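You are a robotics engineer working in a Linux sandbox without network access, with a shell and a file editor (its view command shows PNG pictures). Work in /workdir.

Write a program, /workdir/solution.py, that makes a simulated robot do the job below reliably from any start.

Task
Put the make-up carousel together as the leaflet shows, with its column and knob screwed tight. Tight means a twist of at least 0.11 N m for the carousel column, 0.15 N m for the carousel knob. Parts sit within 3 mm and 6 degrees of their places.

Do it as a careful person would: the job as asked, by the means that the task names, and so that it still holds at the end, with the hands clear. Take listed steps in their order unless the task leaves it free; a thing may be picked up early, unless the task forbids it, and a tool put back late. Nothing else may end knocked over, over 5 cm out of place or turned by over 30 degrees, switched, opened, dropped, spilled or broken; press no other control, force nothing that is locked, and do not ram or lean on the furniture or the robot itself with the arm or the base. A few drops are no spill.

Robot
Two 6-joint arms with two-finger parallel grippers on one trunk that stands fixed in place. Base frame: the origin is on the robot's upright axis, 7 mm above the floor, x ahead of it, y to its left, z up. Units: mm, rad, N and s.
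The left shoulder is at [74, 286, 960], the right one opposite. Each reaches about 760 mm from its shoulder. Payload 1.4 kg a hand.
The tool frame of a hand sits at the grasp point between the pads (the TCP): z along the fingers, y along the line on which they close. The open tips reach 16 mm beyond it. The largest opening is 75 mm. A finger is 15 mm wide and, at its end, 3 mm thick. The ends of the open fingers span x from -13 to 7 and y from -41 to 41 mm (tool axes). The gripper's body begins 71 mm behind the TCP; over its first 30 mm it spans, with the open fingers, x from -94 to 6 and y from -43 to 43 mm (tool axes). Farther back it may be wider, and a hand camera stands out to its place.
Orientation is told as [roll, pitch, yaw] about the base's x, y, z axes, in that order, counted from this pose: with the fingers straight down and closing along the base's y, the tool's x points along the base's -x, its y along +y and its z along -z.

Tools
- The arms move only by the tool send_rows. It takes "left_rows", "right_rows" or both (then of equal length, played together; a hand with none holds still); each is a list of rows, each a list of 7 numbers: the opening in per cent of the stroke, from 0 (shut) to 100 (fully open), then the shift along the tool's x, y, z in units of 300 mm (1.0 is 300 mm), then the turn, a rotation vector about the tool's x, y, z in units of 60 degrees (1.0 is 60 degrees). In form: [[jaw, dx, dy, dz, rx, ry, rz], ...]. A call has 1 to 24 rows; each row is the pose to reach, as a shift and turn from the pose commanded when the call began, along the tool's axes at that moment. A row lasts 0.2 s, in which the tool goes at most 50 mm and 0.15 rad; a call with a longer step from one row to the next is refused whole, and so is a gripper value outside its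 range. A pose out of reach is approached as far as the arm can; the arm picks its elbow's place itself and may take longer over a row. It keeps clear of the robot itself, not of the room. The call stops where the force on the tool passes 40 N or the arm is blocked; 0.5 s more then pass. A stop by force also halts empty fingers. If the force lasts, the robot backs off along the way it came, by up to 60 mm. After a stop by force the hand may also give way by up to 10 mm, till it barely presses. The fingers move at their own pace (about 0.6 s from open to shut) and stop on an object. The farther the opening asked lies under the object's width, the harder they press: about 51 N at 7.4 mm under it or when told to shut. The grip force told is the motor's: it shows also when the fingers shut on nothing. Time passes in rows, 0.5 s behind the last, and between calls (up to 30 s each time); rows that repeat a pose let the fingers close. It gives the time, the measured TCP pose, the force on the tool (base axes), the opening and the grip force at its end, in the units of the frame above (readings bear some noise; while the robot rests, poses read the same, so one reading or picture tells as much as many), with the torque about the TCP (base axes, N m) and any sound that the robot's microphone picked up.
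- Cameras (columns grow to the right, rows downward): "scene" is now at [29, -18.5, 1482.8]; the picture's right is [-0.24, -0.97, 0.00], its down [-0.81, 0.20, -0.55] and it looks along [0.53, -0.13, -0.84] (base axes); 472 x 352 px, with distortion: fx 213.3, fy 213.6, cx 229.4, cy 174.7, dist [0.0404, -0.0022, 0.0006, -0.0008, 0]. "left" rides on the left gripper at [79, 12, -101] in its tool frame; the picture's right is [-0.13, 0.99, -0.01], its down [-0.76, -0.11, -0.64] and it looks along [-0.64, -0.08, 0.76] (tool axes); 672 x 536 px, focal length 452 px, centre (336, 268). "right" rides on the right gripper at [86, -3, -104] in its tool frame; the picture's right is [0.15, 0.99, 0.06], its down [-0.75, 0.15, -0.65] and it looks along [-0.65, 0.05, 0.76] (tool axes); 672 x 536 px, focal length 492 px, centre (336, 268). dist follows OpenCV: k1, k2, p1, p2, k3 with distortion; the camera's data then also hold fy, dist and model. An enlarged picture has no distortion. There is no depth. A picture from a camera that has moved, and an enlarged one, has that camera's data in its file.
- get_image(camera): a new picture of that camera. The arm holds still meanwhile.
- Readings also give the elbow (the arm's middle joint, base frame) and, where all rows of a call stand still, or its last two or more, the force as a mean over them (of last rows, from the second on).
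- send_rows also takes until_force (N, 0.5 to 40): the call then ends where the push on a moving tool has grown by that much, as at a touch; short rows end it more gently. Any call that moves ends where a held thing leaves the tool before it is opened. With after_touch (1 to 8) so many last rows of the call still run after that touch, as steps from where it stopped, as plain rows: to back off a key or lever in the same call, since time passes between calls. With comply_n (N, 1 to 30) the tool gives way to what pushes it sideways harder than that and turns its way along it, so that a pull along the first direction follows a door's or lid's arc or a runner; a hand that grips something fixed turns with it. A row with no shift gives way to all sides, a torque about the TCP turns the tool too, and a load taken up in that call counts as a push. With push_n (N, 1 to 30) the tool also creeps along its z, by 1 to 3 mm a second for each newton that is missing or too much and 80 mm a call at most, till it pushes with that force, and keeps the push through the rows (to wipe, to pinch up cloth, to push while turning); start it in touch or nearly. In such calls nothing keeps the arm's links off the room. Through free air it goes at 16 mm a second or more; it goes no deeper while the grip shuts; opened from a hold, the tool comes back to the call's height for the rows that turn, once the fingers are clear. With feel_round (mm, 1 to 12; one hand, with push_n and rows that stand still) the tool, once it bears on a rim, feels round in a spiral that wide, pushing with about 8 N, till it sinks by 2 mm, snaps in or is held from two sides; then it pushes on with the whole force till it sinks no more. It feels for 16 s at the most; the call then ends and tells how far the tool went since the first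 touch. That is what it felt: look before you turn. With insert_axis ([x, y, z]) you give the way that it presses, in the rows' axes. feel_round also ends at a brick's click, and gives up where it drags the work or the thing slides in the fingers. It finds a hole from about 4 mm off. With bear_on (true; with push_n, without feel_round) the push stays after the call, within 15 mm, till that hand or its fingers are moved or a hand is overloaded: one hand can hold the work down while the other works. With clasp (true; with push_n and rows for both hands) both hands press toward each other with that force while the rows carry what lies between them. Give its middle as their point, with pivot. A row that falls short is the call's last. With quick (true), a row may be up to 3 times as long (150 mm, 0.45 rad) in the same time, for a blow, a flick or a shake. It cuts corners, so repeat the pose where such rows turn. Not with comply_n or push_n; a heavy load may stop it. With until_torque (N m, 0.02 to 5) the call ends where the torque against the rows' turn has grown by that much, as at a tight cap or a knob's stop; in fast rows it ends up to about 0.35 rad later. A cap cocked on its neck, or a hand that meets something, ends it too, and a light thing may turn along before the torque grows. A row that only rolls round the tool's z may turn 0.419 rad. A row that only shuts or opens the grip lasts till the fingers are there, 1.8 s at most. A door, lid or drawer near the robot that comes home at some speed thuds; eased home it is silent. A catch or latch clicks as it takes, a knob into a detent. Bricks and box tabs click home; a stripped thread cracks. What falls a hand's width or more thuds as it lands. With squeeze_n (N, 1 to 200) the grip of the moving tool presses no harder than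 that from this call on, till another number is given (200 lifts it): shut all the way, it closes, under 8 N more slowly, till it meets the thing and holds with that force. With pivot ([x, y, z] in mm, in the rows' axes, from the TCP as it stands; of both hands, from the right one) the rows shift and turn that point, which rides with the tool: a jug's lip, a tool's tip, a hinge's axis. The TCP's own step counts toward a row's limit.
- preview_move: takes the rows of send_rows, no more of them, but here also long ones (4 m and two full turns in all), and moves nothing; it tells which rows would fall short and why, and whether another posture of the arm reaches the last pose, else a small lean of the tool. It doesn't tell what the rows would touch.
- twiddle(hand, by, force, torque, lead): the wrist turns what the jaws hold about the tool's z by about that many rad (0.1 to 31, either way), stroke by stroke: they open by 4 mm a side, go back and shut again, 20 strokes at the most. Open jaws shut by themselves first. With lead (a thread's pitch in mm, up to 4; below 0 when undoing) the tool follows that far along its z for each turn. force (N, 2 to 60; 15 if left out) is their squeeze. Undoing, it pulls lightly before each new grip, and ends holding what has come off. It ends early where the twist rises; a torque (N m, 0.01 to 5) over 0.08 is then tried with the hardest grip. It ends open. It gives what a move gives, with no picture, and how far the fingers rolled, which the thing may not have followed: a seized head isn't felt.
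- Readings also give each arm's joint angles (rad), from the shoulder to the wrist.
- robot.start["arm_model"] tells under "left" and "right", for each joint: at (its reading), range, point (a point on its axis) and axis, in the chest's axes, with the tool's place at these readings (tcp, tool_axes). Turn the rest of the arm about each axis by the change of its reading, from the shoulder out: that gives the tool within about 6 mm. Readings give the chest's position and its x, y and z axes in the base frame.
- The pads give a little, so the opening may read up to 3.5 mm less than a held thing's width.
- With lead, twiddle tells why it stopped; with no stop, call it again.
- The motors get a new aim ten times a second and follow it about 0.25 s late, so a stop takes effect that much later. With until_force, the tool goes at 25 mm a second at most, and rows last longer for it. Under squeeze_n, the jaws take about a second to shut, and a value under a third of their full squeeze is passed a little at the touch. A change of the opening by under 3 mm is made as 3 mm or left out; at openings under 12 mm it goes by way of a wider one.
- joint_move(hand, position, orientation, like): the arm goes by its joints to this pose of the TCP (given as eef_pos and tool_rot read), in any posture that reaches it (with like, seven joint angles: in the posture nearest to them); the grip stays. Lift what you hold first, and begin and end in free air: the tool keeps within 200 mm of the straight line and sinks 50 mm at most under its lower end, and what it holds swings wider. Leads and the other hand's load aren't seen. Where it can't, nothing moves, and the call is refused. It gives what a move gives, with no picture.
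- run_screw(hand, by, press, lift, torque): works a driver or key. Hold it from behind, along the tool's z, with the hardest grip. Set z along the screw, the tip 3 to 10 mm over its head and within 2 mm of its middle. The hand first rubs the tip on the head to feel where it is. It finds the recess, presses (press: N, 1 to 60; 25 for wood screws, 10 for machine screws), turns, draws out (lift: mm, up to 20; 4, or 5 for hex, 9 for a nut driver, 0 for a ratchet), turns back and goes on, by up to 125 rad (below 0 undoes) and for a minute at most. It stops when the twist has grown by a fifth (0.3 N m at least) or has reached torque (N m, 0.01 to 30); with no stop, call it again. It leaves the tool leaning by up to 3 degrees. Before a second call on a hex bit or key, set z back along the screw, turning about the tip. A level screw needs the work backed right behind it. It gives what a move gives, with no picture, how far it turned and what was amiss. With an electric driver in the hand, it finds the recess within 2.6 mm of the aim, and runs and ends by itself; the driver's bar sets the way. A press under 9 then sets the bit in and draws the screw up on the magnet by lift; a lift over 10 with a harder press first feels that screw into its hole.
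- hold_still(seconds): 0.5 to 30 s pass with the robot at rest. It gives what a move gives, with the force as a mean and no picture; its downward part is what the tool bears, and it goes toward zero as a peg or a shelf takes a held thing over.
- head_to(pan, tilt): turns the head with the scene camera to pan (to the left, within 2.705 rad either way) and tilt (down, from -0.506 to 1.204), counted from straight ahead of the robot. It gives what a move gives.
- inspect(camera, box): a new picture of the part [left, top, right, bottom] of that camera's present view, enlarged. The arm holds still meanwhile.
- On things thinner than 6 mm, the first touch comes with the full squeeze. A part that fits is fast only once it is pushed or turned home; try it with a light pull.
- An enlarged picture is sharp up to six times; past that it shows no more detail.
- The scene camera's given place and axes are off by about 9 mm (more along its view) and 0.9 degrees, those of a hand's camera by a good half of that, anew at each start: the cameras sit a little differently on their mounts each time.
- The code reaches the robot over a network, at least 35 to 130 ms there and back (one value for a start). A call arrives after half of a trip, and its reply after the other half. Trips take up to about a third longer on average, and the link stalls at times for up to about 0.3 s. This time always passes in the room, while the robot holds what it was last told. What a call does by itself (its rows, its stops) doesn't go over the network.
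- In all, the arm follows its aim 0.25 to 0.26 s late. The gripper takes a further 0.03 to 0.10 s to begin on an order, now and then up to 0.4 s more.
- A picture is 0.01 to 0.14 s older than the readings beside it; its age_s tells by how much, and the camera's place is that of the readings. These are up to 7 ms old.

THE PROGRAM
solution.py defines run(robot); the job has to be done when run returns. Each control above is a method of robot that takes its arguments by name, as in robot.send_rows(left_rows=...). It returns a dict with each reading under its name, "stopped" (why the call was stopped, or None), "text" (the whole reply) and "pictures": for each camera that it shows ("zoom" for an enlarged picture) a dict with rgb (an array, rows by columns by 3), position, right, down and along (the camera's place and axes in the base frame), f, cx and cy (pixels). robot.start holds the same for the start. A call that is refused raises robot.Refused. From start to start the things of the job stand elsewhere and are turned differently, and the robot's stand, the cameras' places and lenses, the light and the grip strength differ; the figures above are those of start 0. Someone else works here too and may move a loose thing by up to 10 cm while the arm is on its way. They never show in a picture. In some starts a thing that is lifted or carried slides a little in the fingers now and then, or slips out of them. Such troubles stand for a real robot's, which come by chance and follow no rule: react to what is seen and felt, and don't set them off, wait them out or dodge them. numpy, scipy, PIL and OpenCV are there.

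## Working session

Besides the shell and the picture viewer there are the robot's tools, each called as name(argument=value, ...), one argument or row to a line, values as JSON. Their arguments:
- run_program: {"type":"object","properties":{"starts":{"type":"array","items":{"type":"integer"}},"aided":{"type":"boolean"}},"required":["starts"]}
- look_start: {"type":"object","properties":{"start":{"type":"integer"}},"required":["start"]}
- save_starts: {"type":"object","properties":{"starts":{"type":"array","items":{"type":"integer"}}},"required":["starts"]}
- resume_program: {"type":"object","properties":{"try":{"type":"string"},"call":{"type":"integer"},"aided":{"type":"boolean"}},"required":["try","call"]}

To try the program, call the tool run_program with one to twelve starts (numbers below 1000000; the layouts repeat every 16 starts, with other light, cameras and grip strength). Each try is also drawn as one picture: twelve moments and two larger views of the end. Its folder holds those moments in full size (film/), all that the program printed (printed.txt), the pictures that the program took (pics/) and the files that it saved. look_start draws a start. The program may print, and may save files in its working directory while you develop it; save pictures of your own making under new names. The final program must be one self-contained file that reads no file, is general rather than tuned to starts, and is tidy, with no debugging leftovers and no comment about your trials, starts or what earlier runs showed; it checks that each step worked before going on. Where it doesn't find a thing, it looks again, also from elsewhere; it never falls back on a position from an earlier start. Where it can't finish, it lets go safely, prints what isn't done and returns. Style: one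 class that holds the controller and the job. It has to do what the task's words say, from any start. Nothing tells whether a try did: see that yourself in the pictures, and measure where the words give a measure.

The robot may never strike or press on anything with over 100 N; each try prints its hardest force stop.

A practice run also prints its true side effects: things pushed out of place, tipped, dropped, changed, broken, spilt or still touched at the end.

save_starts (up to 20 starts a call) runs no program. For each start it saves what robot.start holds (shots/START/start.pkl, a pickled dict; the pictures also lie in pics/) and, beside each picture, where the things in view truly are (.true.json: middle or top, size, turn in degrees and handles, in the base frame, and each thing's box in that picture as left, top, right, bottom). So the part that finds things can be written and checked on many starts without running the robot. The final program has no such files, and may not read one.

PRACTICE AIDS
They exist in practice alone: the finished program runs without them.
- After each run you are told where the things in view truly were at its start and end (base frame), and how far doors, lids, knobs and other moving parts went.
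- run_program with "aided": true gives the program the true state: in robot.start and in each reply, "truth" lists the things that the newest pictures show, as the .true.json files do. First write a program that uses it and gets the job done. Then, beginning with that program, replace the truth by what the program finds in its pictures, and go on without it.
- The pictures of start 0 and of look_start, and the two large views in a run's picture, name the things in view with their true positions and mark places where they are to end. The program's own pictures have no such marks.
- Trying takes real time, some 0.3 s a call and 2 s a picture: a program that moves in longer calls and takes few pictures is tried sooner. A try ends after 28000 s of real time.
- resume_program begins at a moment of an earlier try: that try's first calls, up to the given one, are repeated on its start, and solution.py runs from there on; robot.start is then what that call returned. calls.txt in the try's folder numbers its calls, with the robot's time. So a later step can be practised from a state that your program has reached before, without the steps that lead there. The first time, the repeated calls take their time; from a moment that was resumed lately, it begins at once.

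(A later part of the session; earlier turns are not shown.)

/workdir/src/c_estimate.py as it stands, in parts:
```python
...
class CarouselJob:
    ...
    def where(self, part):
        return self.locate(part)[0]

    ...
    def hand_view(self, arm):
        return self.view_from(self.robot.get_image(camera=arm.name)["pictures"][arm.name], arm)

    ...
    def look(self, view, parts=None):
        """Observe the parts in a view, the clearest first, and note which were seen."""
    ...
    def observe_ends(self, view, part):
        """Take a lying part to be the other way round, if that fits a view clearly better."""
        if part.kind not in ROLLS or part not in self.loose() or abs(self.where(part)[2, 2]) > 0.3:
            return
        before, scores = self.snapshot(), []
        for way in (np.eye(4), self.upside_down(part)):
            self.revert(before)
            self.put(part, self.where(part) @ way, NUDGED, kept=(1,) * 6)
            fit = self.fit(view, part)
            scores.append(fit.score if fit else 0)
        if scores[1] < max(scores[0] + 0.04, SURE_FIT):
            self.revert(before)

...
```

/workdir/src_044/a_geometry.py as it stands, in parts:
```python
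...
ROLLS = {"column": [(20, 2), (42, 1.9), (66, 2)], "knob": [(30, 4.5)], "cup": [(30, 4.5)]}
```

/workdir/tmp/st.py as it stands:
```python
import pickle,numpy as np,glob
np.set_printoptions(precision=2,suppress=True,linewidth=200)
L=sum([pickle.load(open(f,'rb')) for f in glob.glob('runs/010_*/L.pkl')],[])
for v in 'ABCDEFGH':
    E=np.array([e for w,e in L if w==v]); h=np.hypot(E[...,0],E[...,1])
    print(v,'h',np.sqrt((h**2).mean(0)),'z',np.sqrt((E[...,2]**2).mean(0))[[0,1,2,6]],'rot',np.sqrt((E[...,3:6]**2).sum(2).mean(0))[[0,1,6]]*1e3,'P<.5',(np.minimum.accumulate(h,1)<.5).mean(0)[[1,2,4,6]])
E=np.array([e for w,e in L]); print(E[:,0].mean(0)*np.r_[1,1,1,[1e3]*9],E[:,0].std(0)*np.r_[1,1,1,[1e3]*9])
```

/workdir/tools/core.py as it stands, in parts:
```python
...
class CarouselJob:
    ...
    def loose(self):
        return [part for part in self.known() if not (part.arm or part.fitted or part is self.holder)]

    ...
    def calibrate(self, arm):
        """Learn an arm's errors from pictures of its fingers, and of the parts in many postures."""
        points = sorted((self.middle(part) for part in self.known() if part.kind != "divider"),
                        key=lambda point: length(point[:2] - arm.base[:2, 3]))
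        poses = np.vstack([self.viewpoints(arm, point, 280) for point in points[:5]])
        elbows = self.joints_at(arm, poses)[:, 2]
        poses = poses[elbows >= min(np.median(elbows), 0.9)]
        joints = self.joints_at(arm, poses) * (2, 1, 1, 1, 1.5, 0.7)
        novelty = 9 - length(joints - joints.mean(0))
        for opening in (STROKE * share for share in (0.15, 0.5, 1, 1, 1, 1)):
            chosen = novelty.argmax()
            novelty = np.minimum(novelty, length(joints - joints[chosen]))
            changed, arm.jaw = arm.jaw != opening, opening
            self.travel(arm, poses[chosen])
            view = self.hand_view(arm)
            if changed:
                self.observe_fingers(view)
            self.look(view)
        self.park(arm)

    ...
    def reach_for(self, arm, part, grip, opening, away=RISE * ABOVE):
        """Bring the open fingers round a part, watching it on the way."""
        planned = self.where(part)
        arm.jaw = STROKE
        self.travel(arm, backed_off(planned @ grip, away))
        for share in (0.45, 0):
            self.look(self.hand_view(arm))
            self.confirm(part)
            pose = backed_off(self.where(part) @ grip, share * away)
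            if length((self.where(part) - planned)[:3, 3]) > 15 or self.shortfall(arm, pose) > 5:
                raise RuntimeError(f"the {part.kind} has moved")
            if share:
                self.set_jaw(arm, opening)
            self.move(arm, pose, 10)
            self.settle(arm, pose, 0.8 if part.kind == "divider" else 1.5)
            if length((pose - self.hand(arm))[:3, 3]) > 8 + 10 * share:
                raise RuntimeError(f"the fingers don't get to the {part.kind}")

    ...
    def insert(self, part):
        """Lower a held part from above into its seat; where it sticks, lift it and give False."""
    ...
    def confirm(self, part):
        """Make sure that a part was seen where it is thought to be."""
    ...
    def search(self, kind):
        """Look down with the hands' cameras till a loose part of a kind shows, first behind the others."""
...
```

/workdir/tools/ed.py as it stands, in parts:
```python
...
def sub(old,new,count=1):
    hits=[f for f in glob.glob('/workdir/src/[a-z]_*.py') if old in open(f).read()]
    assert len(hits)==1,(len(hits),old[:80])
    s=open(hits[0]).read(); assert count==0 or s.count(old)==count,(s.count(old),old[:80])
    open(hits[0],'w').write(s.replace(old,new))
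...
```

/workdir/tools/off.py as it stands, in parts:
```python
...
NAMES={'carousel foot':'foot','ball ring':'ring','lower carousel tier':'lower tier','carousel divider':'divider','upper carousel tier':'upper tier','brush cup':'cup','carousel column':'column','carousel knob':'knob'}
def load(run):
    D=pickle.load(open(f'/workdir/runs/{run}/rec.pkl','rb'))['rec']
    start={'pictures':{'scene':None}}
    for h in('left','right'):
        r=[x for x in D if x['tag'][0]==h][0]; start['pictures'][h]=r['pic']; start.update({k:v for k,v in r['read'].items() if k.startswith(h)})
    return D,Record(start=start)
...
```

```bash
cd /workdir && python - <<'E'
import sys; sys.path.insert(0,'tools')
from ed import *
sub('''        """Take a lying part to be the other way round, if that fits a view clearly better."""
        if part.kind not in ROLLS or part not in self.loose() or abs(self.where(part)[2, 2]) > 0.3:
''','''        """Take a lying knob or column to be the other way round, if that fits a view clearly better."""
        if part not in (self.knob, self.column) or part.parent or abs(self.where(part)[2, 2]) > 0.3:
''')
sub('''            self.look(self.hand_view(arm))
            self.confirm(part)
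            pose = backed_off''','''            view = self.hand_view(arm)
            self.observe_ends(view, part)
            self.look(view)
            self.confirm(part)
            pose = backed_off''')
E
./build.sh; cat src/d_motion.py; sed -n 470,558p src/a_geometry.py
```

```text
    # ------------------------------------------------------------ planning

    def other(self, arm):
        return self.arms[arm is self.arms[0]]

    def held(self, arm):
        return next((part for part in self.known() if part.arm is arm), None)

    def scaled(self, poses):
        """Poses within a part of scale 1, for the parts' true size."""
        out = poses.copy()
        out[..., :3, 3] *= self.scale
        return out

    def joints_at(self, arm, poses):
        """Roughly what the joints would read with the hand at poses in the world."""
        base, twist = self.floor()[0] @ arm.base, self.state[arm.base_slot]
        plain = joints_for(base, poses)
        change = wrap(joints_for(base @ motion(twist), poses) - plain)
        change *= ELBOW_SLACK / np.maximum(abs(change[..., 2:3]), ELBOW_SLACK)
        errors = self.state[arm.error_slot][:JOINT_ERRORS.size].reshape(6, -1) * JOINT_ERRORS
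        return plain + change - errors[:, 0] + (twist[5], 0, 0, 0, 0, 0)

    def reading_for(self, arm, pose):
        """The tool pose that the motors would tell with the hand at a pose in the world."""
        read = joint_frames(arm.base, self.joints_at(arm, pose).clip(JOINT_LOW, JOINT_HIGH))[-1]
        for _ in range(6):
            joints = joints_for(arm.base, read).clip(JOINT_LOW, JOINT_HIGH)
            twists = error_twists(joint_frames(arm.base, joints), joints, arm.directions)
            there = Record(**{**vars(arm), "read": read, "joints": joints, "twists": twists})
            read = read @ inverse(self.hand(there)) @ pose
        return read

    def shortfall(self, arm, pose):
        """By how much a hand would miss a pose for the limits of its joints."""
        read = self.reading_for(arm, pose)
        return length((within_reach(arm.base, read) - read)[:3, 3])

    def gaps(self, arm, balls, ignored=()):
        """How far each of an arm's balls is from all else, up to some centimetres."""
        points, radii = balls[..., :3].reshape(-1, 3), balls[..., 3].ravel()
        foreign = np.hypot(on_map(self.free_room, points),
                           np.maximum(points[:, 2] - FOREIGN_HEIGHT, 0))
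        distance = np.min([points[:, 2], foreign, length(points[:, :2]) - TRUNK_RADIUS], 0)
        for part in self.known():
            if part.arm is not arm and part not in ignored:
                reach = np.hypot(part.shape.radius, part.shape.height / 2) + 45
                near = length(points - self.middle(part)) < reach + radii
                distance[near] = np.minimum(distance[near], self.distance(part, points[near]))
        if self.other(arm) not in ignored:
            others = self.robot_balls(self.other(arm))
            others = np.r_[others[:56:7], others[others[:, 3] > 8]]
            low, high = others[:, :3].min(0) - 130, others[:, :3].max(0) + 130
            near = ((points > low) & (points < high)).all(1)
            apart = (cdist(points[near], others[:, :3]) - others[:, 3]).min(1) - ARMS_APART
            distance[near] = np.minimum(distance[near], apart)
        return (distance - radii).reshape(balls.shape[:-1])

    def moving_balls(self, arm, opening):
        """Balls round a hand, with more to spare away from its tips, in tool axes."""
        balls = hand_balls(opening, arm.mount[:3, 3])
        balls[:, 3] += np.clip(-balls[:, 2] / 20, 0, 3)
        return balls

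    def balls_at(self, arm, poses, opening):
        """Balls round an arm and its hand, for hand poses in the world."""
        links = arm_balls(joint_frames(self.floor()[0] @ arm.base, self.joints_at(arm, poses)))
        return np.concatenate([move_balls(poses, self.moving_balls(arm, opening)), links], -2)

    def pose_costs(self, arm, poses, opening, ignored=()):
        """How awkward each hand pose is; infinite if it is impossible."""
        shape, poses = poses.shape[:-2], poses.reshape(-1, 4, 4)
        balls = self.moving_balls(arm, opening)
        costs, room = np.full(len(poses), np.inf), joint_room(self.joints_at(arm, poses))
        above_table = (poses[:, 2, :3] @ balls[:, :3].T + poses[:, 2, 3:] > balls[:, 3]).all(1)
        good = np.flatnonzero((room > JOINT_SPARE) & above_table)
        for some in (good[first:first + 1000] for first in range(0, len(good), 1000)):
            body = self.balls_at(arm, poses[some], opening)
            gaps = self.gaps(arm, body, ignored)
            cost = (3 * np.maximum(0.3 - room[some], 0)
                    + 0.02 * length(np.maximum(np.minimum(2 * body[..., 3], 10) - gaps, 0)))
            costs[some] = np.where(gaps.min(1) > 0, cost, np.inf)
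        # Each mishap makes it likelier that things are done another way.
        return costs.reshape(shape) + 0.2 * self.mishaps * self.random.random(shape)

    def approach_costs(self, arm, poses, opening, ignored=(), away=RISE * ABOVE):
        """The costs of hand poses with the way to them, at whose start the fingers are wide open."""
        costs = self.pose_costs(arm, poses, opening, ignored)
        for share, width in ((1, STROKE), (0.5, opening), (0.2, opening)):
            good = np.isfinite(costs)
            costs[good] = np.maximum(costs[good], self.pose_costs(
                arm, backed_off(poses[good], share * away), width, ignored))
        return costs

    def grips(self, part, style):
        """The hand's poses on a part, in its frame, by way and by spin or roll; and the ways' costs."""
        ways = self.scaled(style.contacts)[:, None] @ style.rolls @ style.hands[:, None]
        balls = move_balls(ways, self.moving_balls(self.arms[0], self.opening_for(style)))
        gaps = self.scale * distance_to(part.shape, balls[..., :3].reshape(-1, 3) / self.scale)
        clear = (gaps.reshape(balls.shape[:-1]) > balls[..., 3]).all((2, 3))
        poses = style.spins[:, None] @ ways[clear][:, None]
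        return Record(style=style, poses=poses.reshape(clear.sum(), -1, 4, 4),
                      costs=(style.costs * clear)[clear])

    def opening_for(self, style):
        return min(style.opening * self.scale, STROKE)

    def holding_costs(self, part, poses, hands):
        """How awkward it is to hold a part so; the way onto a stud has to be well in sight."""
        onto_stud = (part.shape.colour == "gold") & (poses[..., 2, 3] > 40)
        return lean_costs(hands) + sight_costs(hands) * onto_stud

    def grip_costs(self, part, poses, grips):
        """The costs of grips on a part at some poses, by arm, pose, way and spin."""
        hands = poses[:, None, None] @ grips.poses
        return grips.costs[:, None] + self.holding_costs(part, poses[:, None, None], hands) + [
            self.approach_costs(arm, hands, self.opening_for(grips.style), (part, self.other(arm)))
            for arm in self.arms]

    def clear_way(self, arm, pose):
        """Joint angles along a way to a hand pose that keeps arm and load clear; and how clear.

        A load is carried low and away from the table's rim.
        """
        if joint_room(self.joints_at(arm, pose)) < -JOINT_SPARE:
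            raise RuntimeError(f"the {arm.name} arm doesn't reach that far")
        balls, load = self.moving_balls(arm, max(arm.opening, arm.jaw)), self.held(arm)
        if load:
            skin = np.r_[thinned(np.vstack(load.shape.pieces), 90), load.shape.inside[:20]]
            balls = np.r_[balls, np.c_[apply(load.pose, skin * self.scale), np.full(len(skin), 2)]]
        base = self.floor()[0] @ arm.base
        ends = np.array([arm.joints, joints_for(arm.base, self.reading_for(arm, pose))])
        errors = joints_for(base, np.array([self.hand(arm), pose])) - ends
        share = np.linspace(0, 1, 33)
        eased = share ** 2 * (3 - 2 * share)
        blend = np.c_[1 - eased, eased]
        bumps = np.c_[4 * share * (1 - share), 12 * share * (1 - share) ** 4, 12 * share ** 4 * (1 - share)]
        best, detours = None, LOADED_DETOURS if load else EMPTY_DETOURS
        for effort in range(300):
            detour = (detours[effort] if effort < len(detours) else best.detour
                      + self.random.normal(0, 0.2, (3, 6)) * (self.random.random((3, 6)) < 0.25))
            way = (blend @ ends + bumps @ detour).clip(JOINT_LOW, JOINT_HIGH)
            frames = joint_frames(base, way + blend @ errors)
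            gaps = self.gaps(arm, np.concatenate(
                [move_balls(frames[-1], balls), arm_balls(frames)], 1)).min(1)
            wanted = np.minimum(gaps[0] + 80 * share, max(gaps[-1], -8) + 80 * (1 - share))
            lack = np.maximum(np.minimum(wanted, 25) - gaps, 0)
            if load:
                inland = on_map(self.table_room, frames[-1][:, :3, 3]).clip(0)
                lack += 0.2 * np.maximum(min(inland[0], inland[-1], 80) - inland, 0)
            cost = length(lack) + 5 * np.linalg.norm(detour)
            if not best or cost < best.cost:
                best = Record(cost=cost, detour=detour, way=way, gaps=gaps, lack=lack.max(),
                              clear=(gaps > np.minimum(wanted, 8) - 4).all())
            if best.lack < 2 + effort / 30 and best.clear:
                break
        if not best.clear:
            raise RuntimeError(f"the {arm.name} arm has no clear way")
        return best.way, best.gaps

    # ------------------------------------------------------------ moving

    def play(self, arm, poses, **options):
        """Send the tool through poses, given as its motors would read them."""
        way = [arm.aim]
        for pose in (within_reach(arm.base, pose) for pose in poses):
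            step = inverse(way[-1]) @ pose
            rows = max(length(step[:3, 3]) / 48, length(turn_vector(step)) / 0.145)
            way += list(straight(way[-1], pose, int(rows) + 1))
        for first in range(1, len(way), 24):
            some = np.array(way[first:first + 24])
            steps = inverse(arm.aim) @ some
            rows = np.c_[np.full(len(some), min(100 * arm.jaw / STROKE, 100)),
                         steps[:, :3, 3] / 300, turn_vector(steps) / (60 * DEG)]
            self.note(self.robot.send_rows(**{arm.name + "_rows": rows.tolist()}, **options))
            arm.aim = arm.read if self.reply["stopped"] else some[-1]
            # Fingers that slide round a fitted part are told as having lost it.
            if "held thing" in str(self.reply["stopped"]) and not self.held(arm):
                return
            if self.reply["stopped"]:
                raise RuntimeError(f"the {arm.name} arm was stopped: {self.reply['stopped']}")
            if "out of reach" in self.reply["text"] or length((arm.aim - arm.read)[:3, 3]) > 90:
                self.stay(arm)
                raise RuntimeError(f"the {arm.name} arm fell short")

    def stay(self, arm):
        """Make the pose that an arm has got to its aim."""
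        arm.aim = arm.read
        position, orientation, like = (self.reply[f"{arm.name}_{reading}"]
                                       for reading in ("eef_pos", "tool_rot", "joint angles"))
        with contextlib.suppress(self.robot.Refused):
            self.note(self.robot.joint_move(hand=arm.name, position=position,
                                            orientation=orientation, like=like))

    def relax(self, arm):
        self.play(arm, straight(arm.aim, arm.read, 2))

    def set_jaw(self, arm, opening, squeeze=200):
        arm.jaw = opening
        self.play(arm, [arm.aim], squeeze_n=squeeze)

    def travel(self, arm, pose):
        """Take the hand to a pose by a clear way, slowly at its ends and close to things."""
        way, gaps = self.clear_way(arm, pose)
        if self.held(arm):
            way += joints_for(arm.base, arm.aim) - arm.joints
        poses = joint_frames(arm.base, way)[-1]
        steps = inverse(poses[:-1]) @ poses[1:]
        sizes = np.maximum(length(steps[:, :3, 3]) / 44, length(turn_vector(steps)) / 0.135)
        rows = np.r_[0, np.cumsum(sizes / np.clip(np.minimum(gaps[:-1], gaps[1:]) / 50, 0.3, 1))]
        count = np.arange(1, int(rows[-1]) + 4)
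        done = np.cumsum(np.minimum(count, count[::-1]).clip(None, 3))
        joints = np.transpose([np.interp(done / done[-1] * rows[-1], rows, each) for each in way.T])
        self.play(arm, joint_frames(arm.base, joints)[-1])

    def move(self, arm, pose, pace=15):
        """Go straight to a pose, by pace mm a row, allowing for the lag that the arm has now."""
        goal = self.reading_for(arm, pose) @ inverse(arm.read) @ arm.aim
        self.play(arm, straight(arm.aim, goal, int(length((goal - arm.aim)[:3, 3]) / pace) + 1))

    def nudge(self, arm, *steps):
        """Shift the hand's aim slowly by one step after the other."""
        way = [arm.aim]
        for step in steps:
            way += list(straight(way[-1], shift(*step) @ way[-1], int(length(step) / 2.5) + 1))
        self.play(arm, way[1:])

    def wiggle(self, arm, radius):
        """Circle the hand's aim outward to a radius and back to where it was."""
        share = np.arange(1, 25) / 24
        radii, angles = radius * np.sin(np.pi * share), 6 * np.pi * share
        self.play(arm, shift(radii * np.cos(angles), radii * np.sin(angles)) @ arm.aim)

    def settle(self, arm, pose, tolerance=1.0, point=None):
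        """Nudge the hand till a point that goes with it (the TCP if none) is in place, or it sticks."""
        local = np.r_[0, 0, 0, 1] if point is None else inverse(pose) @ np.r_[point, 1]
        lag = arm.aim - arm.read
        for _ in range(10):
            hand = self.hand(arm)
            miss = (pose - hand)[:3] @ local
            if length((arm.aim - arm.read - lag)[:3, 3]) > 10:
                break
            if length(turn_vector(inverse(pose) @ hand)) > 0.016:
                self.move(arm, pose, 3)
            elif length(miss * (1, 1, 0.4)) > tolerance:
                self.play(arm, [shift(*miss * np.clip(length(miss) / 5, 0.55, 0.9)) @ arm.aim])
            else:
                break

    def park(self, arm):
        pose = (self.floor()[0] @ shift(170, 560 * arm.side, 1000)
                @ turn("z", 65 * DEG * arm.side) @ TOOL_DOWN)
        if length((pose - self.hand(arm))[:3, 3]) > 40:
            self.travel(arm, pose)
        marks=face_edges([(34.8, 45.6), (33.24, 48.24), (30.6, 49.8)], 3), fold=2),
    "column": make_shape(
        "gold", tubes=[(0, 0, 0, 15, 0, 6), (0, 0, 0, 12.6, 1, 83), (0, 0, 0, 15, 78, 84),
                       (0, 0, 0, 3.8, 83, 108)],
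        circles=[(15, 0), (15, 6), (15, 78), (15, 84), (4, 0)],
        walls=[(15, 0, 15, 6), (12.8, 7, 12.8, 77), (15, 78, 15, 84), (3.8, 85, 3.8, 107)]),
    "upper tier": make_shape(
        "pink", tubes=[(0, 0, 4.35, 74, 0, 4), (0, 0, 71, 74, 0, 20), (0, 0, 4.35, 15, 0, 10)]
        + [(*seat[:2, 3], 22, 24, 3, 13) for seat in SEATS],
        circles=[(74, 0), (74, 20), (71, 20), (71, 4), (15, 10), (4.35, 10)],
        marks=[circle_edge(24, 13, SEAT_OFFSET), circle_edge(20.6, 4, SEAT_OFFSET)], fold=3),
    "knob": make_shape(
        "gold", tubes=[(0, 0, 0, 12, 0, 3), (0, 0, 0, 8, 1, 41), (0, 0, 0, 13.6, 22, 37)],
        circles=[(12, 0), (13.6, 22), (13.6, 37), (4, 0)],
        walls=[(12, 2.8, 8, 8), (8, 8, 8, 18), (13.65, 22, 13.65, 37)]),
    "cup": make_shape(
        "pale", tubes=[(0, 0, 17.8, 20, 0, 60), (0, 0, 0, 20, 0, 3)],
        circles=[(20, 60), (17.8, 60), (20, 0)], walls=[(20, 0, 20, 60)]),
    "holder": make_shape(
        "wood", boxes=[(0, -100, -30, 0, 100, 30, 8)]
        + [(0, x - 5.15, -30, 7, x + 5.15, 30, 22) for x in HOLDER_SLOTS],
        lines=holder_edges(), fold=2),
}
COUNTS = {"divider": 6, "cup": 3}
# The parts that go on the foot, in the leaflet's order: what carries them, their seats on
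# it, how high over its seat a part meets what guides it, and how far it is screwed down.
PLACES = {
    "ring": Record(on="foot", seats=shift(z=[14]), mouth=34, thread=0),
    "lower tier": Record(on="foot", seats=shift(z=[24.5]) @ turn("z", SIDEWAYS), mouth=23, thread=0),
    "divider": Record(on="lower tier", seats=SLOTS, mouth=24, thread=0),
    "column": Record(on="lower tier", seats=shift(z=[36]), mouth=12, thread=5),
    "upper tier": Record(on="lower tier", seats=shift(z=120) @ spins(12)[[1, 3]], mouth=24, thread=0),
    "knob": Record(on="lower tier", seats=shift(z=[130]), mouth=14, thread=7.5),
    "cup": Record(on="upper tier", seats=SEATS, mouth=9, thread=0),
}


def make_style(contacts, width, opening, squeeze, pad=(-1.5, 10), fold=24, steepest=(-30, 50),
               costs=0, rolls=(0,)):
    """A style of gripping a part.

    The pad's point (tool x and z) comes to one of the contacts, whose y axis is
    the line of closing, turned in fold ways round the part. The hand may lean
    about that line within the steepest tilts, in degrees. The costs rank the
    contacts. With a roll, the hand comes askew to a plate and swings it into line.
    """
    tilts = np.arange(steepest[0], steepest[1] + 1, 10) * DEG
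    return Record(contacts=np.reshape(contacts, (-1, 1, 4, 4)), costs=np.reshape(costs, (-1, 1)),
                  width=width, opening=opening, squeeze=squeeze, spins=spins(fold),
                  rolls=turn("x", np.radians(rolls)),
                  hands=TOOL_DOWN @ turn("y", -tilts) @ shift(-pad[0], 0, -pad[1]))


# Grips on a divider: over its top edge, over another edge, or from edge to edge.
OVER_TOP = [make_style(shift([0, -20, 20], 0, 38), 3, 12.5, 20, fold=2, costs=(0, 0.6, 0.6)),
            make_style(shift([0, -26, 26], 0, 43), 3, 9, 20, fold=2, costs=(0, 0.6, 0.6)),
            make_style(shift([0, -20, 20], 0, 41), 3, 25, 20, fold=2, costs=(0, 0.6, 0.6),
                       rolls=(0, -33, 33))]
OVER_SIDE = make_style([shift(z=25) @ turn("y", angle * DEG) @ shift([-15, 0, 15], 0, half - 9)
                        for angle, half in ((90, 35), (180, 25))], 3, 15, 20, fold=2)
OVER_SIDE_ASKEW = Record(**{**vars(OVER_SIDE), "opening": 25, "rolls": OVER_TOP[-1].rolls})
EDGE_TO_EDGE = make_style(shift([0, -12, 12], 0, 25)[:, None] @ turn("x", 90 * DEG) @ spins(2), 50, 62,
                          15, pad=(4.9, 15.5), fold=2, steepest=(0, 50), costs=(0, 0, 1, 1, 1, 1))


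# For each part, the styles of gripping it in the order in which they are tried.
STYLES = {
    "foot": [make_style(shift(z=30), 16, 40, 30)],
    "ring": [make_style(shift(z=7), 48, 66, 12, pad=(1.5, 12.5), steepest=(-10, 50))],
    "lower tier": [make_style(shift(z=18) @ turn("z", 90 * DEG), 54, 70, 30, fold=6)],
    "divider": [*OVER_TOP, OVER_SIDE, OVER_SIDE_ASKEW, EDGE_TO_EDGE],
    "column": [make_style(shift(z=[24, 45, 64, 81]), 27, 46, 40, pad=(0, 9), steepest=(-130, 140),
                         costs=(0.1, 0, 0, 0.3))],
    "upper tier": [make_style(spins(24)[4:9, None] @ shift(0, 72.5, 14) @ spins(2), 3, 18, 40,
                             pad=(0, 10), fold=3)],
    "knob": [make_style(shift(z=30), 27, 46, 40, pad=(0, 9), steepest=(-130, 140))],
    "cup": [make_style(shift(z=45), 40, 58, 8, steepest=(-130, 140))],
}
# Where the fingertips can drag a part along its x axis, and how far they open to get there.
TOWS = {
    "ring": [(0, 0, 13, 0)],
    "lower tier": [(60, 0, 14, 0)],
    "upper tier": [(x, y, 12, 0) for x in (36, 48) for y in (-16, 0, 16)],
    "column": [(0, 0, 24, 70), (0, 0, 12, 62), (0, 0, 6, 42), (0, 0, 98, 18)],
    "knob": [(0, 0, 23, 62), (0, 0, 32, 36), (0, 0, 5, 33), (0, 0, 13, 25)],
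    "cup": [(0, 0, 30, 74), (0, 0, 50, 60), (0, 0, 10, 60)],
}
# Where along its axis flat fingers can roll a lying part under them, and the cost of that.
ROLLS = {"column": [(20, 2), (42, 1.9), (66, 2)], "knob": [(30, 4.5)], "cup": [(30, 4.5)]}
```

```bash
cd /workdir && cat runs/045_start152/printed.txt | head -40; ls runs/045_start152 runs/045_start152/film; wc -l runs/045_start152/calls.txt; sed -n 800,803p runs/045_start152/calls.txt | cut -c1-300; cat tools/pv.py; for d in runs/0{37,38,39,40,41,42,43}_start*; do s=${d##*start}; n=$(grep -c " tow " $d/log.txt); [ $n -gt 0 ] && echo $d L$((s%16)) $(grep " tow " $d/log.txt | awk '{print $1":"$4}' | tr '\n' ' '); done 2>/dev/null | sort -k2,2 | cut -c1-200
```

```text
Trouble: the knob is out of reach.
Trouble: the knob isn't as it seemed.
Trouble: the knob isn't as it seemed.
Trouble: the knob isn't as it seemed.
Trouble: the knob isn't as it seemed.
Trouble: the knob isn't as it seemed.
Not done: fitting the knob, tightening the knob, fitting the cup, fitting the cup, fitting the cup.
runs/045_start152:
calls.txt
film
film.png
pics
printed.txt
solution.py

runs/045_start152/film:
00_0s.png
01_42s.png
02_89s.png
03_129s.png
04_184s.png
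05_254s.png
06_390s.png
07_536s.png
08_700s.png
09_820s.png
10_975s.png
11_1144s.png
810 runs/045_start152/calls.txt
800 1132.4 s send_rows
801 1134.2 s send_rows
802 1134.3 s get_image
803 1142.1 s send_rows
"""montage of a run's own pictures: pv.py run start cols width n n n ... -> tmp/a.png"""
import sys,glob,cv2,numpy as np
r,s,c,w=sys.argv[1:5]; c=int(c); w=int(w); ims=[]
for n in sys.argv[5:]:
    f=glob.glob(f'/workdir/runs/{r}_start{s}/pics/{int(n):03d}_*.png')[0]
    i=cv2.resize(cv2.imread(f),(w,int(w*.77)),interpolation=cv2.INTER_AREA); cv2.putText(i,f.split('/')[-1][:-4],(4,16),0,.55,(255,255,0),2); ims.append(i)
while len(ims)%c: ims.append(ims[0]*0)
cv2.imwrite('/workdir/tmp/a.png',np.vstack([np.hstack(ims[k:k+c]) for k in range(0,len(ims),c)]))
runs/037_start1008 L0 708:knob
runs/038_start1056 L0 671:knob
runs/042_start112 L0 674:knob
runs/043_start128 L0 695:knob 717:knob
runs/037_start1009 L1 174:lower
runs/042_start113 L1 189:lower 209:lower 756:knob
runs/043_start129 L1 197:lower 219:lower
runs/038_start1018 L10 588:upper 643:knob
runs/039_start106 L10 655:upper 710:knob
runs/043_start138 L10 595:upper 652:knob
runs/037_start1003 L11 564:column
runs/038_start1019 L11 445:column 465:column
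runs/039_start1019 L11 492:column 511:column
runs/039_start107 L11 444:column 467:column 483:column 512:column 528:column 544:column 560:column 576:column
runs/040_start107 L11 444:column 469:column 490:column
runs/042_start123 L11 433:column
runs/042_start110 L14 1097:cup 1113:cup 1148:cup 1168:cup 1193:cup
runs/043_start126 L14 1301:divider
runs/038_start1010 L2 108:ring 114:ring 120:ring 126:ring 132:ring
runs/039_start1010 L2 129:lower
runs/042_start114 L2 127:lower
runs/043_start130 L2 133:lower 745:knob 762:knob
runs/037_start1027 L3 412:column 981:cup 1005:cup 1030:cup 1074:cup 1118:cup 1125:cup 1131:cup 1137:cup 1143:cup 1149:cup
runs/042_start115 L3 489:column
runs/043_start131 L3 398:column 422:column
runs/041_start100 L4 908:knob
runs/038_start1061 L5 680:knob
runs/039_start101 L5 746:knob
runs/038_start1014 L6 75:ring
runs/039_start102 L6 74:ring
runs/042_start118 L6 77:ring
runs/037_start1079 L7 44:lower 64:lower 83:lower 104:lower 124:lower 143:lower 162:lower 188:lower 207:lower 226:lower 245:lower 265:lower 285:lower 305:lower 332:lower
runs/037_start1000 L8 705:knob 772:knob 861:knob
runs/037_start1064 L8 676:knob
runs/039_start104 L8 644:knob
runs/043_start136 L8 674:knob 692:knob
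runs/038_start1017 L9 682:knob
```

View /workdir/runs/045_start152/film.png

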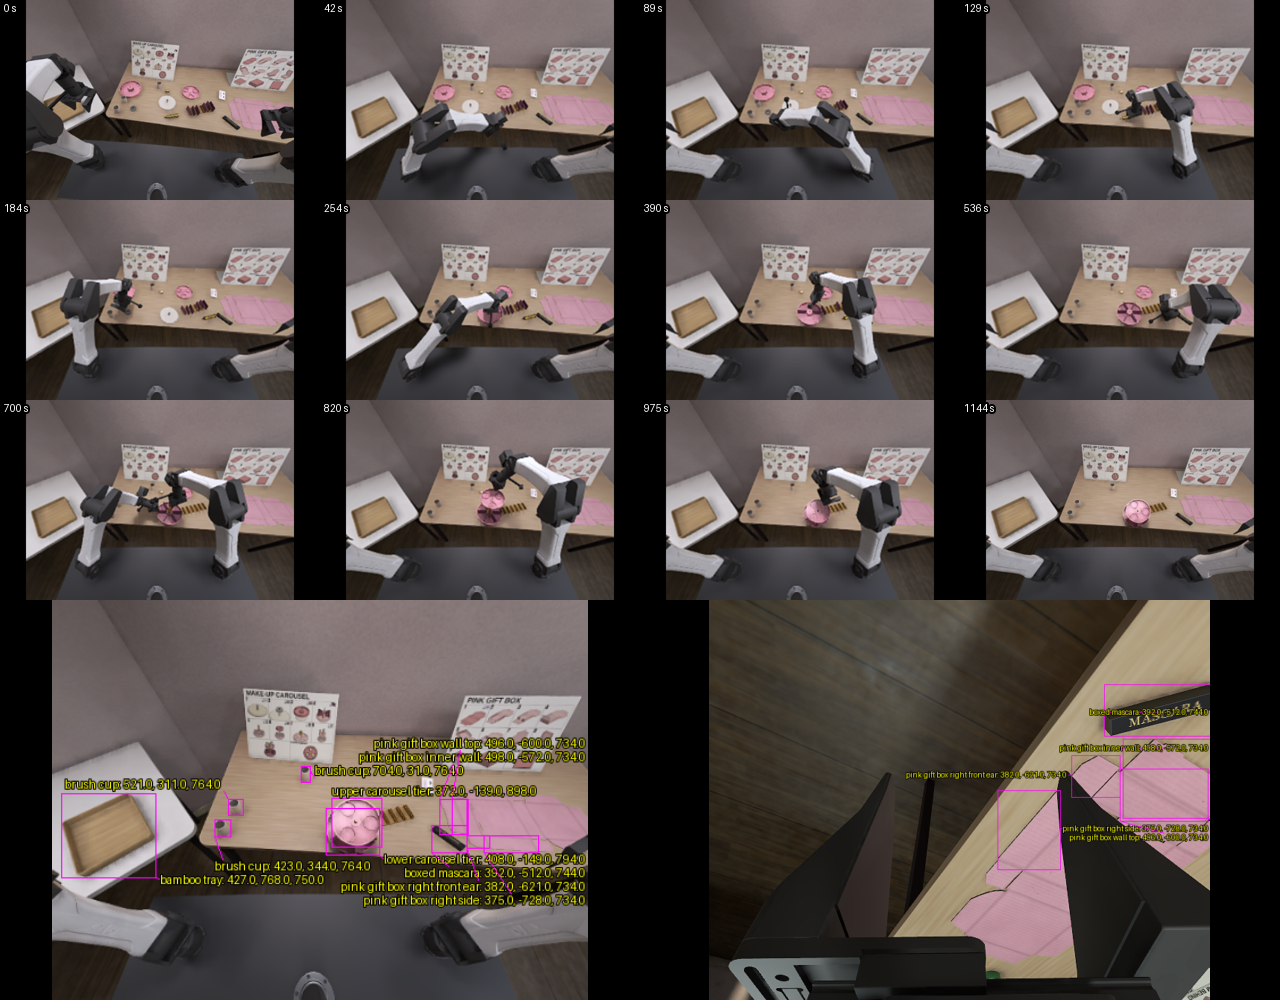

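```bash
cd /workdir && ls runs/045_start152/pics | grep png | awk -F_ '{printf "%s%s ", $1, substr($2,1,1)}' | cut -c900-2000; echo; cat tmp/m5.py
```

```text
 784z 785z 786z 787z 788z 789z 790z 791z 793r 796r 799z 800z 801z 802z 803z 804z 805z 806z 810r 813r 815z 816z 817z 818z 819z 820z 821z 823r 825z 828r 831r 834z 835z 836z 837z 838z 839z 840z 841z 844r 847r 849z 850z 851z 852z 853z 854z 855z 856z 859r 862z 863z 864z 865z 866z 867z 

import sys,re; sys.path.insert(0,'/workdir/tools')
from st import *
from multiprocessing import Pool
def one(a):
    run,s=a; j=cp(run,s,"('divider',) True")
    out=f'{run}:{s}(L{s%16})'
    for p in j.movable():
        if p.kind in('knob','cup'):
            now,then=j.grips_here(p)[1].min(),j.shut_in(p)
            if then>0.4: out+=f' {p.kind} r{j.reach_to(j.middle(p)).min():.0f} a{length((j.middle(p)-j.middle(j.foot))[:2]):.0f} {now:.1f}>{then:.1f}'
    return out
A=[(43,s) for s in (128,129,130,131,136,137,138,124,125,127,110)]+[(42,s) for s in (112,113,114,116,117,118,119,123)]+[(39,s) for s in (101,104,106)]
print('; '.join(Pool(2).imap(one,sorted(A,key=lambda a:a[1]%16))))
```

```bash
cd /workdir && ls runs/045_start152/pics | grep png | awk -F_ '{printf "%s%s ", $1, substr($2,1,1)}' | cut -c560-905; echo; awk '$2>930 && $2<1050 {printf "%s:%s:%s ", $1,$2,substr($4,1,4)}' runs/045_start152/calls.txt; cat runs/045_start152/pics/793_right.json
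```

```text
 459r 460z 474r 476r 479r 486r 487z 490r 491z 498r 500r 504r 510r 511z 513r 514z 516r 517z 533r 534z 540r 542z 544l 547l 553r 557r 653r 656z 657z 658z 659z 660z 661z 663r 670r 677r 678z 681r 682z 684r 685z 701r 705l 706z 711l 722z 723z 724z 725z 726z 727z 730r 741r 751z 752z 753z 754z 755z 756z 758r 762r 772z 773z 774z 775z 776z 777z 781r 784z 

713:930.5:send 714:931.5:send 715:932.3:send 716:934.3:send 717:939.3:send 718:939.4:insp 719:939.5:insp 720:939.6:insp 721:939.6:insp 722:939.7:insp 723:939.8:insp 724:975.2:send 725:976.6:send 726:976.7:get_ 727:983.1:send 728:984.3:send 729:984.4:insp 730:984.5:insp 731:984.5:insp 732:984.6:insp 733:984.7:insp 734:984.8:insp 735:989.6:insp 736:990.7:insp 737:995.3:send 738:995.4:get_ 739:1003.1:send 740:1007.5:send 741:1007.6:get_ 742:1015.4:send 743:1016.6:send 744:1016.7:insp 745:1016.8:insp 746:1016.9:insp 747:1016.9:insp 748:1017.0:insp 749:1017.1:insp 750:1021.9:insp 751:1022.9:insp 752:1029.2:send 753:1031.0:send 754:1031.1:get_ 755:1038.0:send 756:1041.2:send 757:1041.2:get_ 758:1046.2:send 759:1046.2:insp 760:1046.3:insp 761:1046.4:insp 762:1046.5:insp 763:1046.6:insp 764:1046.7:insp {"position": [469.8, -146.6, 1080.3], "right": [0.9985, 0.016, -0.0529], "down": [0.0213, -0.9946, 0.1019], "along": [-0.0509, -0.1029, -0.9933], "f": 435.8, "cx": 336.0, "cy": 268.0, "age_s": 0.018}
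```

```bash
cd /workdir && awk '$2>840 && $2<935 {printf "%s:%s:%s ", $1,$2,substr($4,1,4)}' runs/045_start152/calls.txt; python tools/pv.py 045 152 4 380 730 741 758 762 772 776 781 790
```

```text
650:844.3:send 651:849.8:send 652:850.5:send 653:850.6:get_ 654:850.8:insp 655:852.2:send 656:853.6:send 657:854.4:send 658:855.2:send 659:855.3:get_ 660:856.8:send 661:858.3:send 662:859.1:send 663:861.7:send 664:862.7:send 665:863.5:send 666:865.5:send 667:870.9:send 668:872.1:send 669:872.2:insp 670:872.2:insp 671:872.3:insp 672:872.4:insp 673:872.5:insp 674:872.5:insp 675:881.7:send 676:883.9:send 677:884.0:get_ 678:885.3:send 679:886.9:send 680:887.7:send 681:888.5:send 682:889.3:send 683:890.1:send 684:890.9:send 685:891.7:send 686:892.5:send 687:893.2:send 688:893.3:get_ 689:894.7:send 690:896.1:send 691:897.3:send 692:901.6:send 693:902.6:send 694:903.4:send 695:905.4:send 696:909.8:send 697:909.9:insp 698:910.0:insp 699:910.1:insp 700:910.2:insp 701:910.2:insp 702:910.3:insp 703:918.4:send 704:918.5:get_ 705:919.7:send 706:921.3:send 707:922.1:send 708:922.2:get_ 709:923.6:send 710:924.4:send 711:925.7:send 712:926.9:send 713:930.5:send 714:931.5:send 715:932.3:send 716:934.3:send 
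```

View /workdir/tmp/a.png

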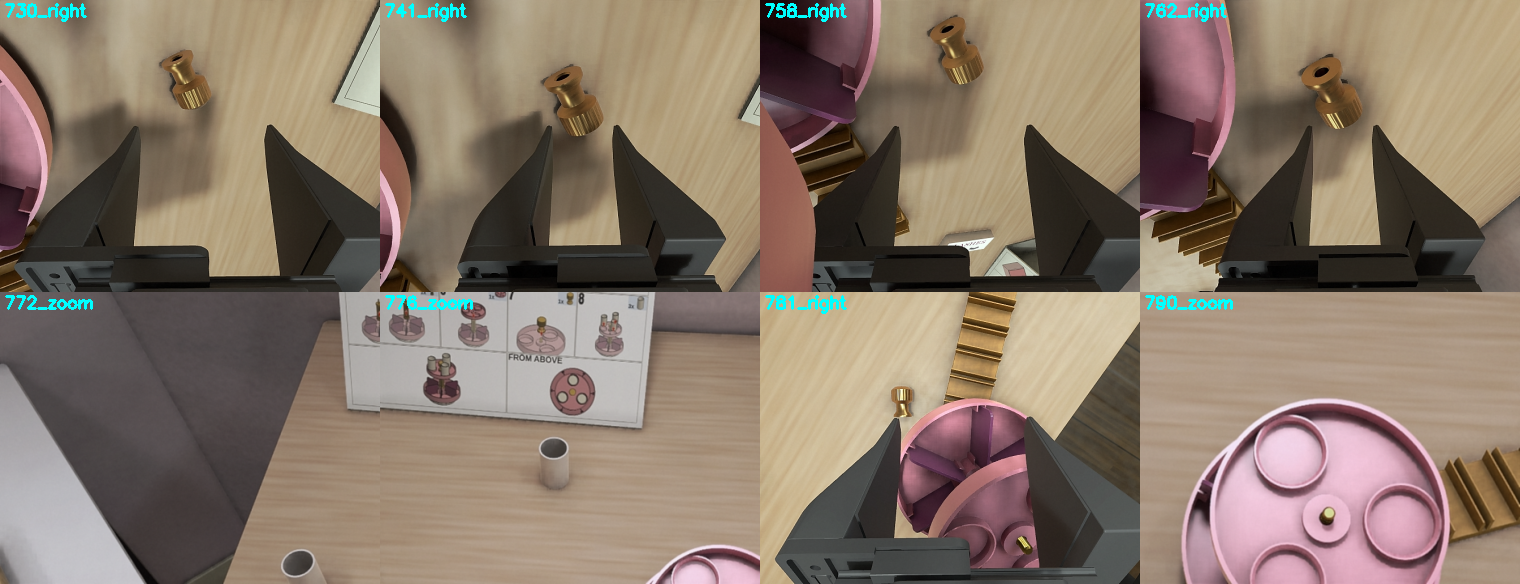

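```bash
cd /workdir && sed -n 1,75p src/c_estimate.py && grep -n "def backed_off" -A8 src/a_geometry.py && grep -n "def best_stroke" -A16 src/*.py && cat tools/devsol.py
```

```text
# ---------------------------------------------------------------- the job

TABLE, SCALE, HEAD = 0, 1, slice(2, 8)
FAINT_FIT, GOOD_FIT, SURE_FIT = 0.35, 0.41, 0.46
NUDGED = np.array([4, 4, 0.3, 0.005, 0.005, 0.1])
SLIPPED = np.array([4, 0.3, 4, 0.03, 0.15, 0.03])
SEARCH_ORDER = ("lower tier", "upper tier", "foot", "divider", "cup", "column", "knob", "ring")
# The ways in which a loose part may rest: as it was laid out, on another side, or on another part.
USUAL, TOPPLED, PROPPED = range(3)
FOREIGN_HEIGHT, TRUNK_RADIUS, ARMS_APART = 28, 140, 12
JOINT_SPARE, RISE, PINCH = 0.06, 65, 19
ABOVE, BEHIND, ALONG = np.array([(1, 0), (0.1, 1), (0, 1)])
PITCH, MOST_TURNS, SNUG, TIGHT = 1.25, 12, 0.22, 0.42
ATTEMPTS, MOST_STEPS, REGRASP_COST = 6, 40, 6
# The detours that are tried first, as changes of the joints midway, early and late on a way.
LIFT, STRETCH = np.array([(0, -1, 0, 1, 0, 0), (0, 0.5, -1, 0.5, 0, 0)])
EMPTY_DETOURS = [np.outer((up, 0, 0), LIFT) for up in np.arange(0, 0.8, 0.1)]
LOADED_DETOURS = sorted((np.outer((0.5, 0.6, 0.6), up * LIFT) + np.outer((out, 0, 0), STRETCH)
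                         for up in np.arange(0, 0.5, 0.04) for out in (0, 0.15, 0.3)), key=np.linalg.norm)


class CarouselJob:
    """The estimate of the world, the control of both arms and the job's steps."""

    def __init__(self, robot):
        self.robot = robot
        self.random = np.random.default_rng(0)
        self.state = np.array([738.0, 1.0, 0, 0, 0, 0, 0, 0])
        self.covariance = np.diag([10, 0.05, 5, 5, 8, 0.01, 0.01, 0.01]) ** 2
        self.arms = [self.make_arm("left", 1), self.make_arm("right", -1)]
        self.parts = [Record(slot=self.add_states(np.zeros(6)), kind=kind, shape=shape, pose=None,
                             parent=None, arm=None, seat=None, fitted=False, tight=False,
                             way=USUAL, marked=True, upright=0, doubted=False, seen=None, style=None)
                      for kind, shape in SHAPES.items() for _ in range(COUNTS.get(kind, 1))]
        self.foot, self.ring, self.lower, self.column, self.upper, self.knob, self.holder = (
            part for part in self.parts if part.kind not in COUNTS)
        self.lens = robot.start["pictures"]["scene"]
        self.table_room = self.free_room = np.full(MAP_POINTS.shape[:2], 999.0)
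        self.overview = self.reserved = None
        self.prepared, self.mishaps, self.mistakes = False, 0, []
        self.note(robot.start)

    # ------------------------------------------------------------ the estimate

    @property
    def scale(self):
        return self.state[SCALE]

    def add_states(self, spreads):
        first = len(self.state)
        self.state = np.pad(self.state, (0, len(spreads)))
        self.covariance = np.pad(self.covariance, (0, len(spreads)))
        self.covariance[first:, first:] = np.diag(spreads) ** 2
        return slice(first, len(self.state))

    def make_arm(self, name, side):
        base, read = shift(60, side * 300, 960), read_pose(self.robot.start, name)
        return Record(name=name, side=side, base=base, read=read, aim=read,
                      joints=joints_for(base, read), directions=np.zeros(6),
                      opening=STROKE, jaw=STROKE,
                      mount=inverse(read) @ camera_pose(self.robot.start["pictures"][name]),
                      mount_slot=self.add_states([3.3, 3.3, 4.5, 0.006, 0.006, 0.006]),
                      base_slot=self.add_states(BASE_ERRORS),
                      error_slot=self.add_states(np.ones(JOINT_ERRORS.size + len(BUILD_ERRORS))),
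                      drift_slot=self.add_states(DRIFT))

    def note(self, reply):
        """Take in the readings that a call gave."""
        self.reply = reply
        for arm in self.arms:
            arm.opening = reply[arm.name + "_grip_width"]
            self.note_pose(arm, read_pose(reply, arm.name))

269:def backed_off(hand, away):
270-    """Hand poses, drawn away by (up, back): square to their line of closing, and along the fingers."""
271-    closing = hand[..., :3, 1]
272-    out = hand.copy()
273-    out[..., :3, 3] += away[0] * unit(UP - closing * closing[..., 2:]) - away[1] * hand[..., :3, 2]
274-    return out
275-
276-
277-def best_stroke(grips, good):
src/a_geometry.py:277:def best_stroke(grips, good):
src/a_geometry.py-278-    """Of rings of grips, the longest run of good ones; a leaning hand counts for less."""
src/a_geometry.py-279-    runs = [np.roll(ring, -first, 0)[:np.roll(free, -first).argmin()]
src/a_geometry.py-280-            for ring, free in zip(grips, good) for first in np.flatnonzero(free & ~np.roll(free, 1))]
src/a_geometry.py-281-    return max(runs, key=lambda run: (run[:, 2, 2] ** 2).sum(), default=())
src/a_geometry.py-282-
src/a_geometry.py-283-
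src/a_geometry.py-284-def lean_costs(hands):
src/a_geometry.py-285-    """How awkward hand poses are for leaning, above all along their line of closing."""
src/a_geometry.py-286-    return 1 + hands[..., 2, 2] + 4 * hands[..., 2, 1] ** 2
src/a_geometry.py-287-
src/a_geometry.py-288-
src/a_geometry.py-289-def sight_costs(hands):
src/a_geometry.py-290-    """How badly hand poses show what is under the fingertips.
src/a_geometry.py-291-
src/a_geometry.py-292-    An upright hand's own camera sees it aslant, and a level hand leaves it to the head's view.
src/a_geometry.py-293-    """
import sys; sys.path.insert(0,'/workdir/tools')
from dev import *
def run(robot): resume(robot) if robot.start['time_s']>1 else main(robot)
```

```bash
cd /workdir && cat > tmp/n2.py <<'E'
import sys,re,os; sys.path.insert(0,'/workdir/tools')
from st import *
def yaws(run,s,n):
    d=pickle.load(open(f'/workdir/runs/{run:03d}_start{s}/v{n:04d}.pkl','rb'))[0]
    return {NAMES.get(t['name']):t.get('yaw') for t in d['truth'] or [] if NAMES.get(t['name']) in('lower tier','upper tier','column','foot','knob')}
for d in sorted(glob.glob('/workdir/runs/04[0-3]_start*')+glob.glob('/workdir/runs/03[7-9]_start*')):
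    if not os.path.exists(d+'/log.txt'): continue
    run,s=map(int,re.findall(r'(\d+)_start(\d+)',d)[0]); L=open(d+'/log.txt').read().split('\n')
    I=[i for i,l in enumerate(L) if re.search('run_down \w+ knob',l)]; C=[i for i,l in enumerate(L) if re.search('run_down \w+ column',l)]
    if not I or not C: continue
    def last(i):
        t=None
        for l in L[i:]:
            if 'CHECKPOINT' in l: break
            if ' sweep ' in l: t=l.split()[4]
        return t
    looks=[(i,int(l.split()[0])) for i,l in enumerate(L) if ' look H' in l]
    try:
        a=yaws(run,s,[n for i,n in looks if i<I[-1]][-1]); b=yaws(run,s,[n for i,n in looks if i>I[-1]][0])
        f=lambda y,k,p: round(((y[k]-y['lower tier'])+p/2)%p-p/2,1) if y.get(k) is not None else None
        print(run,s,'col',last(C[-1]),'knob',last(I[-1]),'upper',f(a,'upper tier',60),f(b,'upper tier',60),'column',f(a,'column',360),f(b,'column',360),'lower',a['lower tier'],b['lower tier'])
    except Exception as e: pass
E
python tmp/n2.py 2>&1 | tail -60
```

```text
/workdir/tmp/n2.py:9: SyntaxWarning: invalid escape sequence '\w'
  I=[i for i,l in enumerate(L) if re.search('run_down \w+ knob',l)]; C=[i for i,l in enumerate(L) if re.search('run_down \w+ column',l)]
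/workdir/tmp/n2.py:9: SyntaxWarning: invalid escape sequence '\w'
  I=[i for i,l in enumerate(L) if re.search('run_down \w+ knob',l)]; C=[i for i,l in enumerate(L) if re.search('run_down \w+ column',l)]
37 1000 col 0.55 knob 0.54 upper -3.0 -3.0 column -167.0 -167.0 lower 26.0 25.0
37 1027 col 0.65 knob 0.6 upper 0.0 -1.0 column 163.0 163.0 lower -32.0 -33.0
37 1031 col 0.5 knob 0.59 upper 0.0 -1.0 column 38.0 38.0 lower -92.0 -93.0
37 1060 col 0.53 knob 0.64 upper 1.0 1.0 column 98.0 98.0 lower 26.0 25.0
37 1064 col 0.77 knob 0.49 upper 0.0 0.0 column -138.0 -138.0 lower 27.0 27.0
37 1076 col 0.6 knob 0.45 upper 1.0 0.0 column -7.0 -8.0 lower 27.0 26.0
38 1005 col 0.82 knob 0.51 upper -1.0 0.0 column -14.0 -14.0 lower 28.0 26.0
38 1012 col 0.84 knob 0.46 upper 0.0 -1.0 column -82.0 -82.0 lower -153.0 -153.0
38 1014 col 0.82 knob 0.48 upper -1.0 -2.0 column -137.0 -137.0 lower -92.0 -93.0
38 1017 col 0.53 knob 0.6 upper 0.0 1.0 column -26.0 -25.0 lower 146.0 144.0
38 1018 col 0.73 knob 0.44 upper 1.0 0.0 column 158.0 158.0 lower -95.0 -95.0
38 1019 col 0.8 knob 0.44 upper 1.0 0.0 column 106.0 106.0 lower -93.0 -93.0
38 1022 col 0.59 knob 0.43 upper -1.0 -1.0 column -59.0 -59.0 lower 86.0 84.0
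38 1056 col 0.47 knob 0.57 upper 1.0 0.0 column -54.0 -55.0 lower 146.0 146.0
38 1061 col 0.58 knob 0.67 upper 0.0 0.0 column -34.0 -33.0 lower -92.0 -94.0
38 1079 col 0.65 knob 0.44 upper 1.0 1.0 column 11.0 11.0 lower -154.0 -154.0
39 101 col 0.65 knob 0.48 upper 0.0 0.0 column 66.0 67.0 lower 88.0 86.0
39 1010 col 0.49 knob 0.46 upper 2.0 1.0 column -114.0 -114.0 lower -97.0 -97.0
39 1019 col 0.73 knob 0.43 upper 1.0 0.0 column 114.0 114.0 lower -94.0 -94.0
39 102 col 0.47 knob 0.49 upper 0.0 0.0 column -132.0 -131.0 lower -93.0 -95.0
39 103 col 0.67 knob 0.54 upper 1.0 -1.0 column -6.0 -7.0 lower -153.0 -153.0
39 1039 col 0.55 knob 0.48 upper 0.0 0.0 column -59.0 -59.0 lower -35.0 -36.0
39 104 col 0.72 knob 0.56 upper 1.0 0.0 column 166.0 166.0 lower 26.0 26.0
39 105 col 0.58 knob 0.52 upper 0.0 0.0 column 127.0 127.0 lower -155.0 -156.0
39 106 col 0.92 knob 0.55 upper 1.0 0.0 column -157.0 -157.0 lower -94.0 -94.0
39 108 col 0.43 knob 0.51 upper 0.0 1.0 column -99.0 -99.0 lower -34.0 -35.0
40 107 col 0.74 knob 0.43 upper 0.0 -1.0 column 94.0 93.0 lower -152.0 -153.0
42 109 col 0.6 knob 0.46 upper 0.0 -1.0 column -58.0 -58.0 lower 26.0 25.0
42 110 col 0.85 knob 0.51 upper 2.0 1.0 column -161.0 -161.0 lower 25.0 24.0
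42 111 col 0.55 knob 0.5 upper 1.0 0.0 column -91.0 -91.0 lower -33.0 -33.0
42 112 col 0.74 knob 0.48 upper -1.0 -2.0 column -40.0 -39.0 lower 87.0 86.0
42 113 col 0.68 knob 0.63 upper 0.0 -1.0 column 99.0 99.0 lower -33.0 -34.0
42 114 col 0.55 knob 0.5 upper 2.0 2.0 column -120.0 -120.0 lower -94.0 -95.0
42 115 col 0.43 knob 0.57 upper 0.0 0.0 column 100.0 100.0 lower -155.0 -157.0
42 116 col 0.84 knob 0.44 upper 0.0 0.0 column 99.0 99.0 lower 27.0 26.0
42 117 col 0.73 knob 0.48 upper 1.0 0.0 column -41.0 -42.0 lower -153.0 -154.0
42 118 col 0.44 knob 0.46 upper 0.0 0.0 column -86.0 -86.0 lower -93.0 -94.0
42 119 col 0.46 knob 0.52 upper 0.0 -1.0 column 114.0 113.0 lower -94.0 -94.0
42 123 col 0.63 knob 0.63 upper -1.0 -1.0 column -76.0 -76.0 lower -91.0 -93.0
43 110 col 0.82 knob 0.5 upper 0.0 -1.0 column 79.0 78.0 lower 85.0 84.0
43 124 col 1.0 knob 0.53 upper 1.0 0.0 column -102.0 -103.0 lower -34.0 -34.0
43 125 col 0.83 knob 0.47 upper 1.0 -1.0 column -126.0 -127.0 lower 16.0 16.0
43 126 col 0.54 knob 0.49 upper 0.0 0.0 column 120.0 120.0 lower -93.0 -95.0
43 127 col 0.76 knob 0.46 upper 0.0 1.0 column 41.0 42.0 lower 27.0 26.0
43 129 col 0.9 knob 0.52 upper -1.0 -1.0 column 130.0 130.0 lower -33.0 -34.0
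43 130 col 0.45 knob 0.43 upper 0.0 0.0 column 66.0 66.0 lower -100.0 -100.0
43 131 col 0.63 knob 0.57 upper 1.0 0.0 column -112.0 -112.0 lower -93.0 -93.0
43 136 col 0.75 knob 0.47 upper 0.0 0.0 column 11.0 11.0 lower 25.0 25.0
43 137 col 0.72 knob 0.37 upper 1.0 0.0 column -138.0 -139.0 lower 146.0 146.0
43 138 col 0.67 knob 0.61 upper 0.0 -1.0 column 94.0 94.0 lower -152.0 -153.0
```

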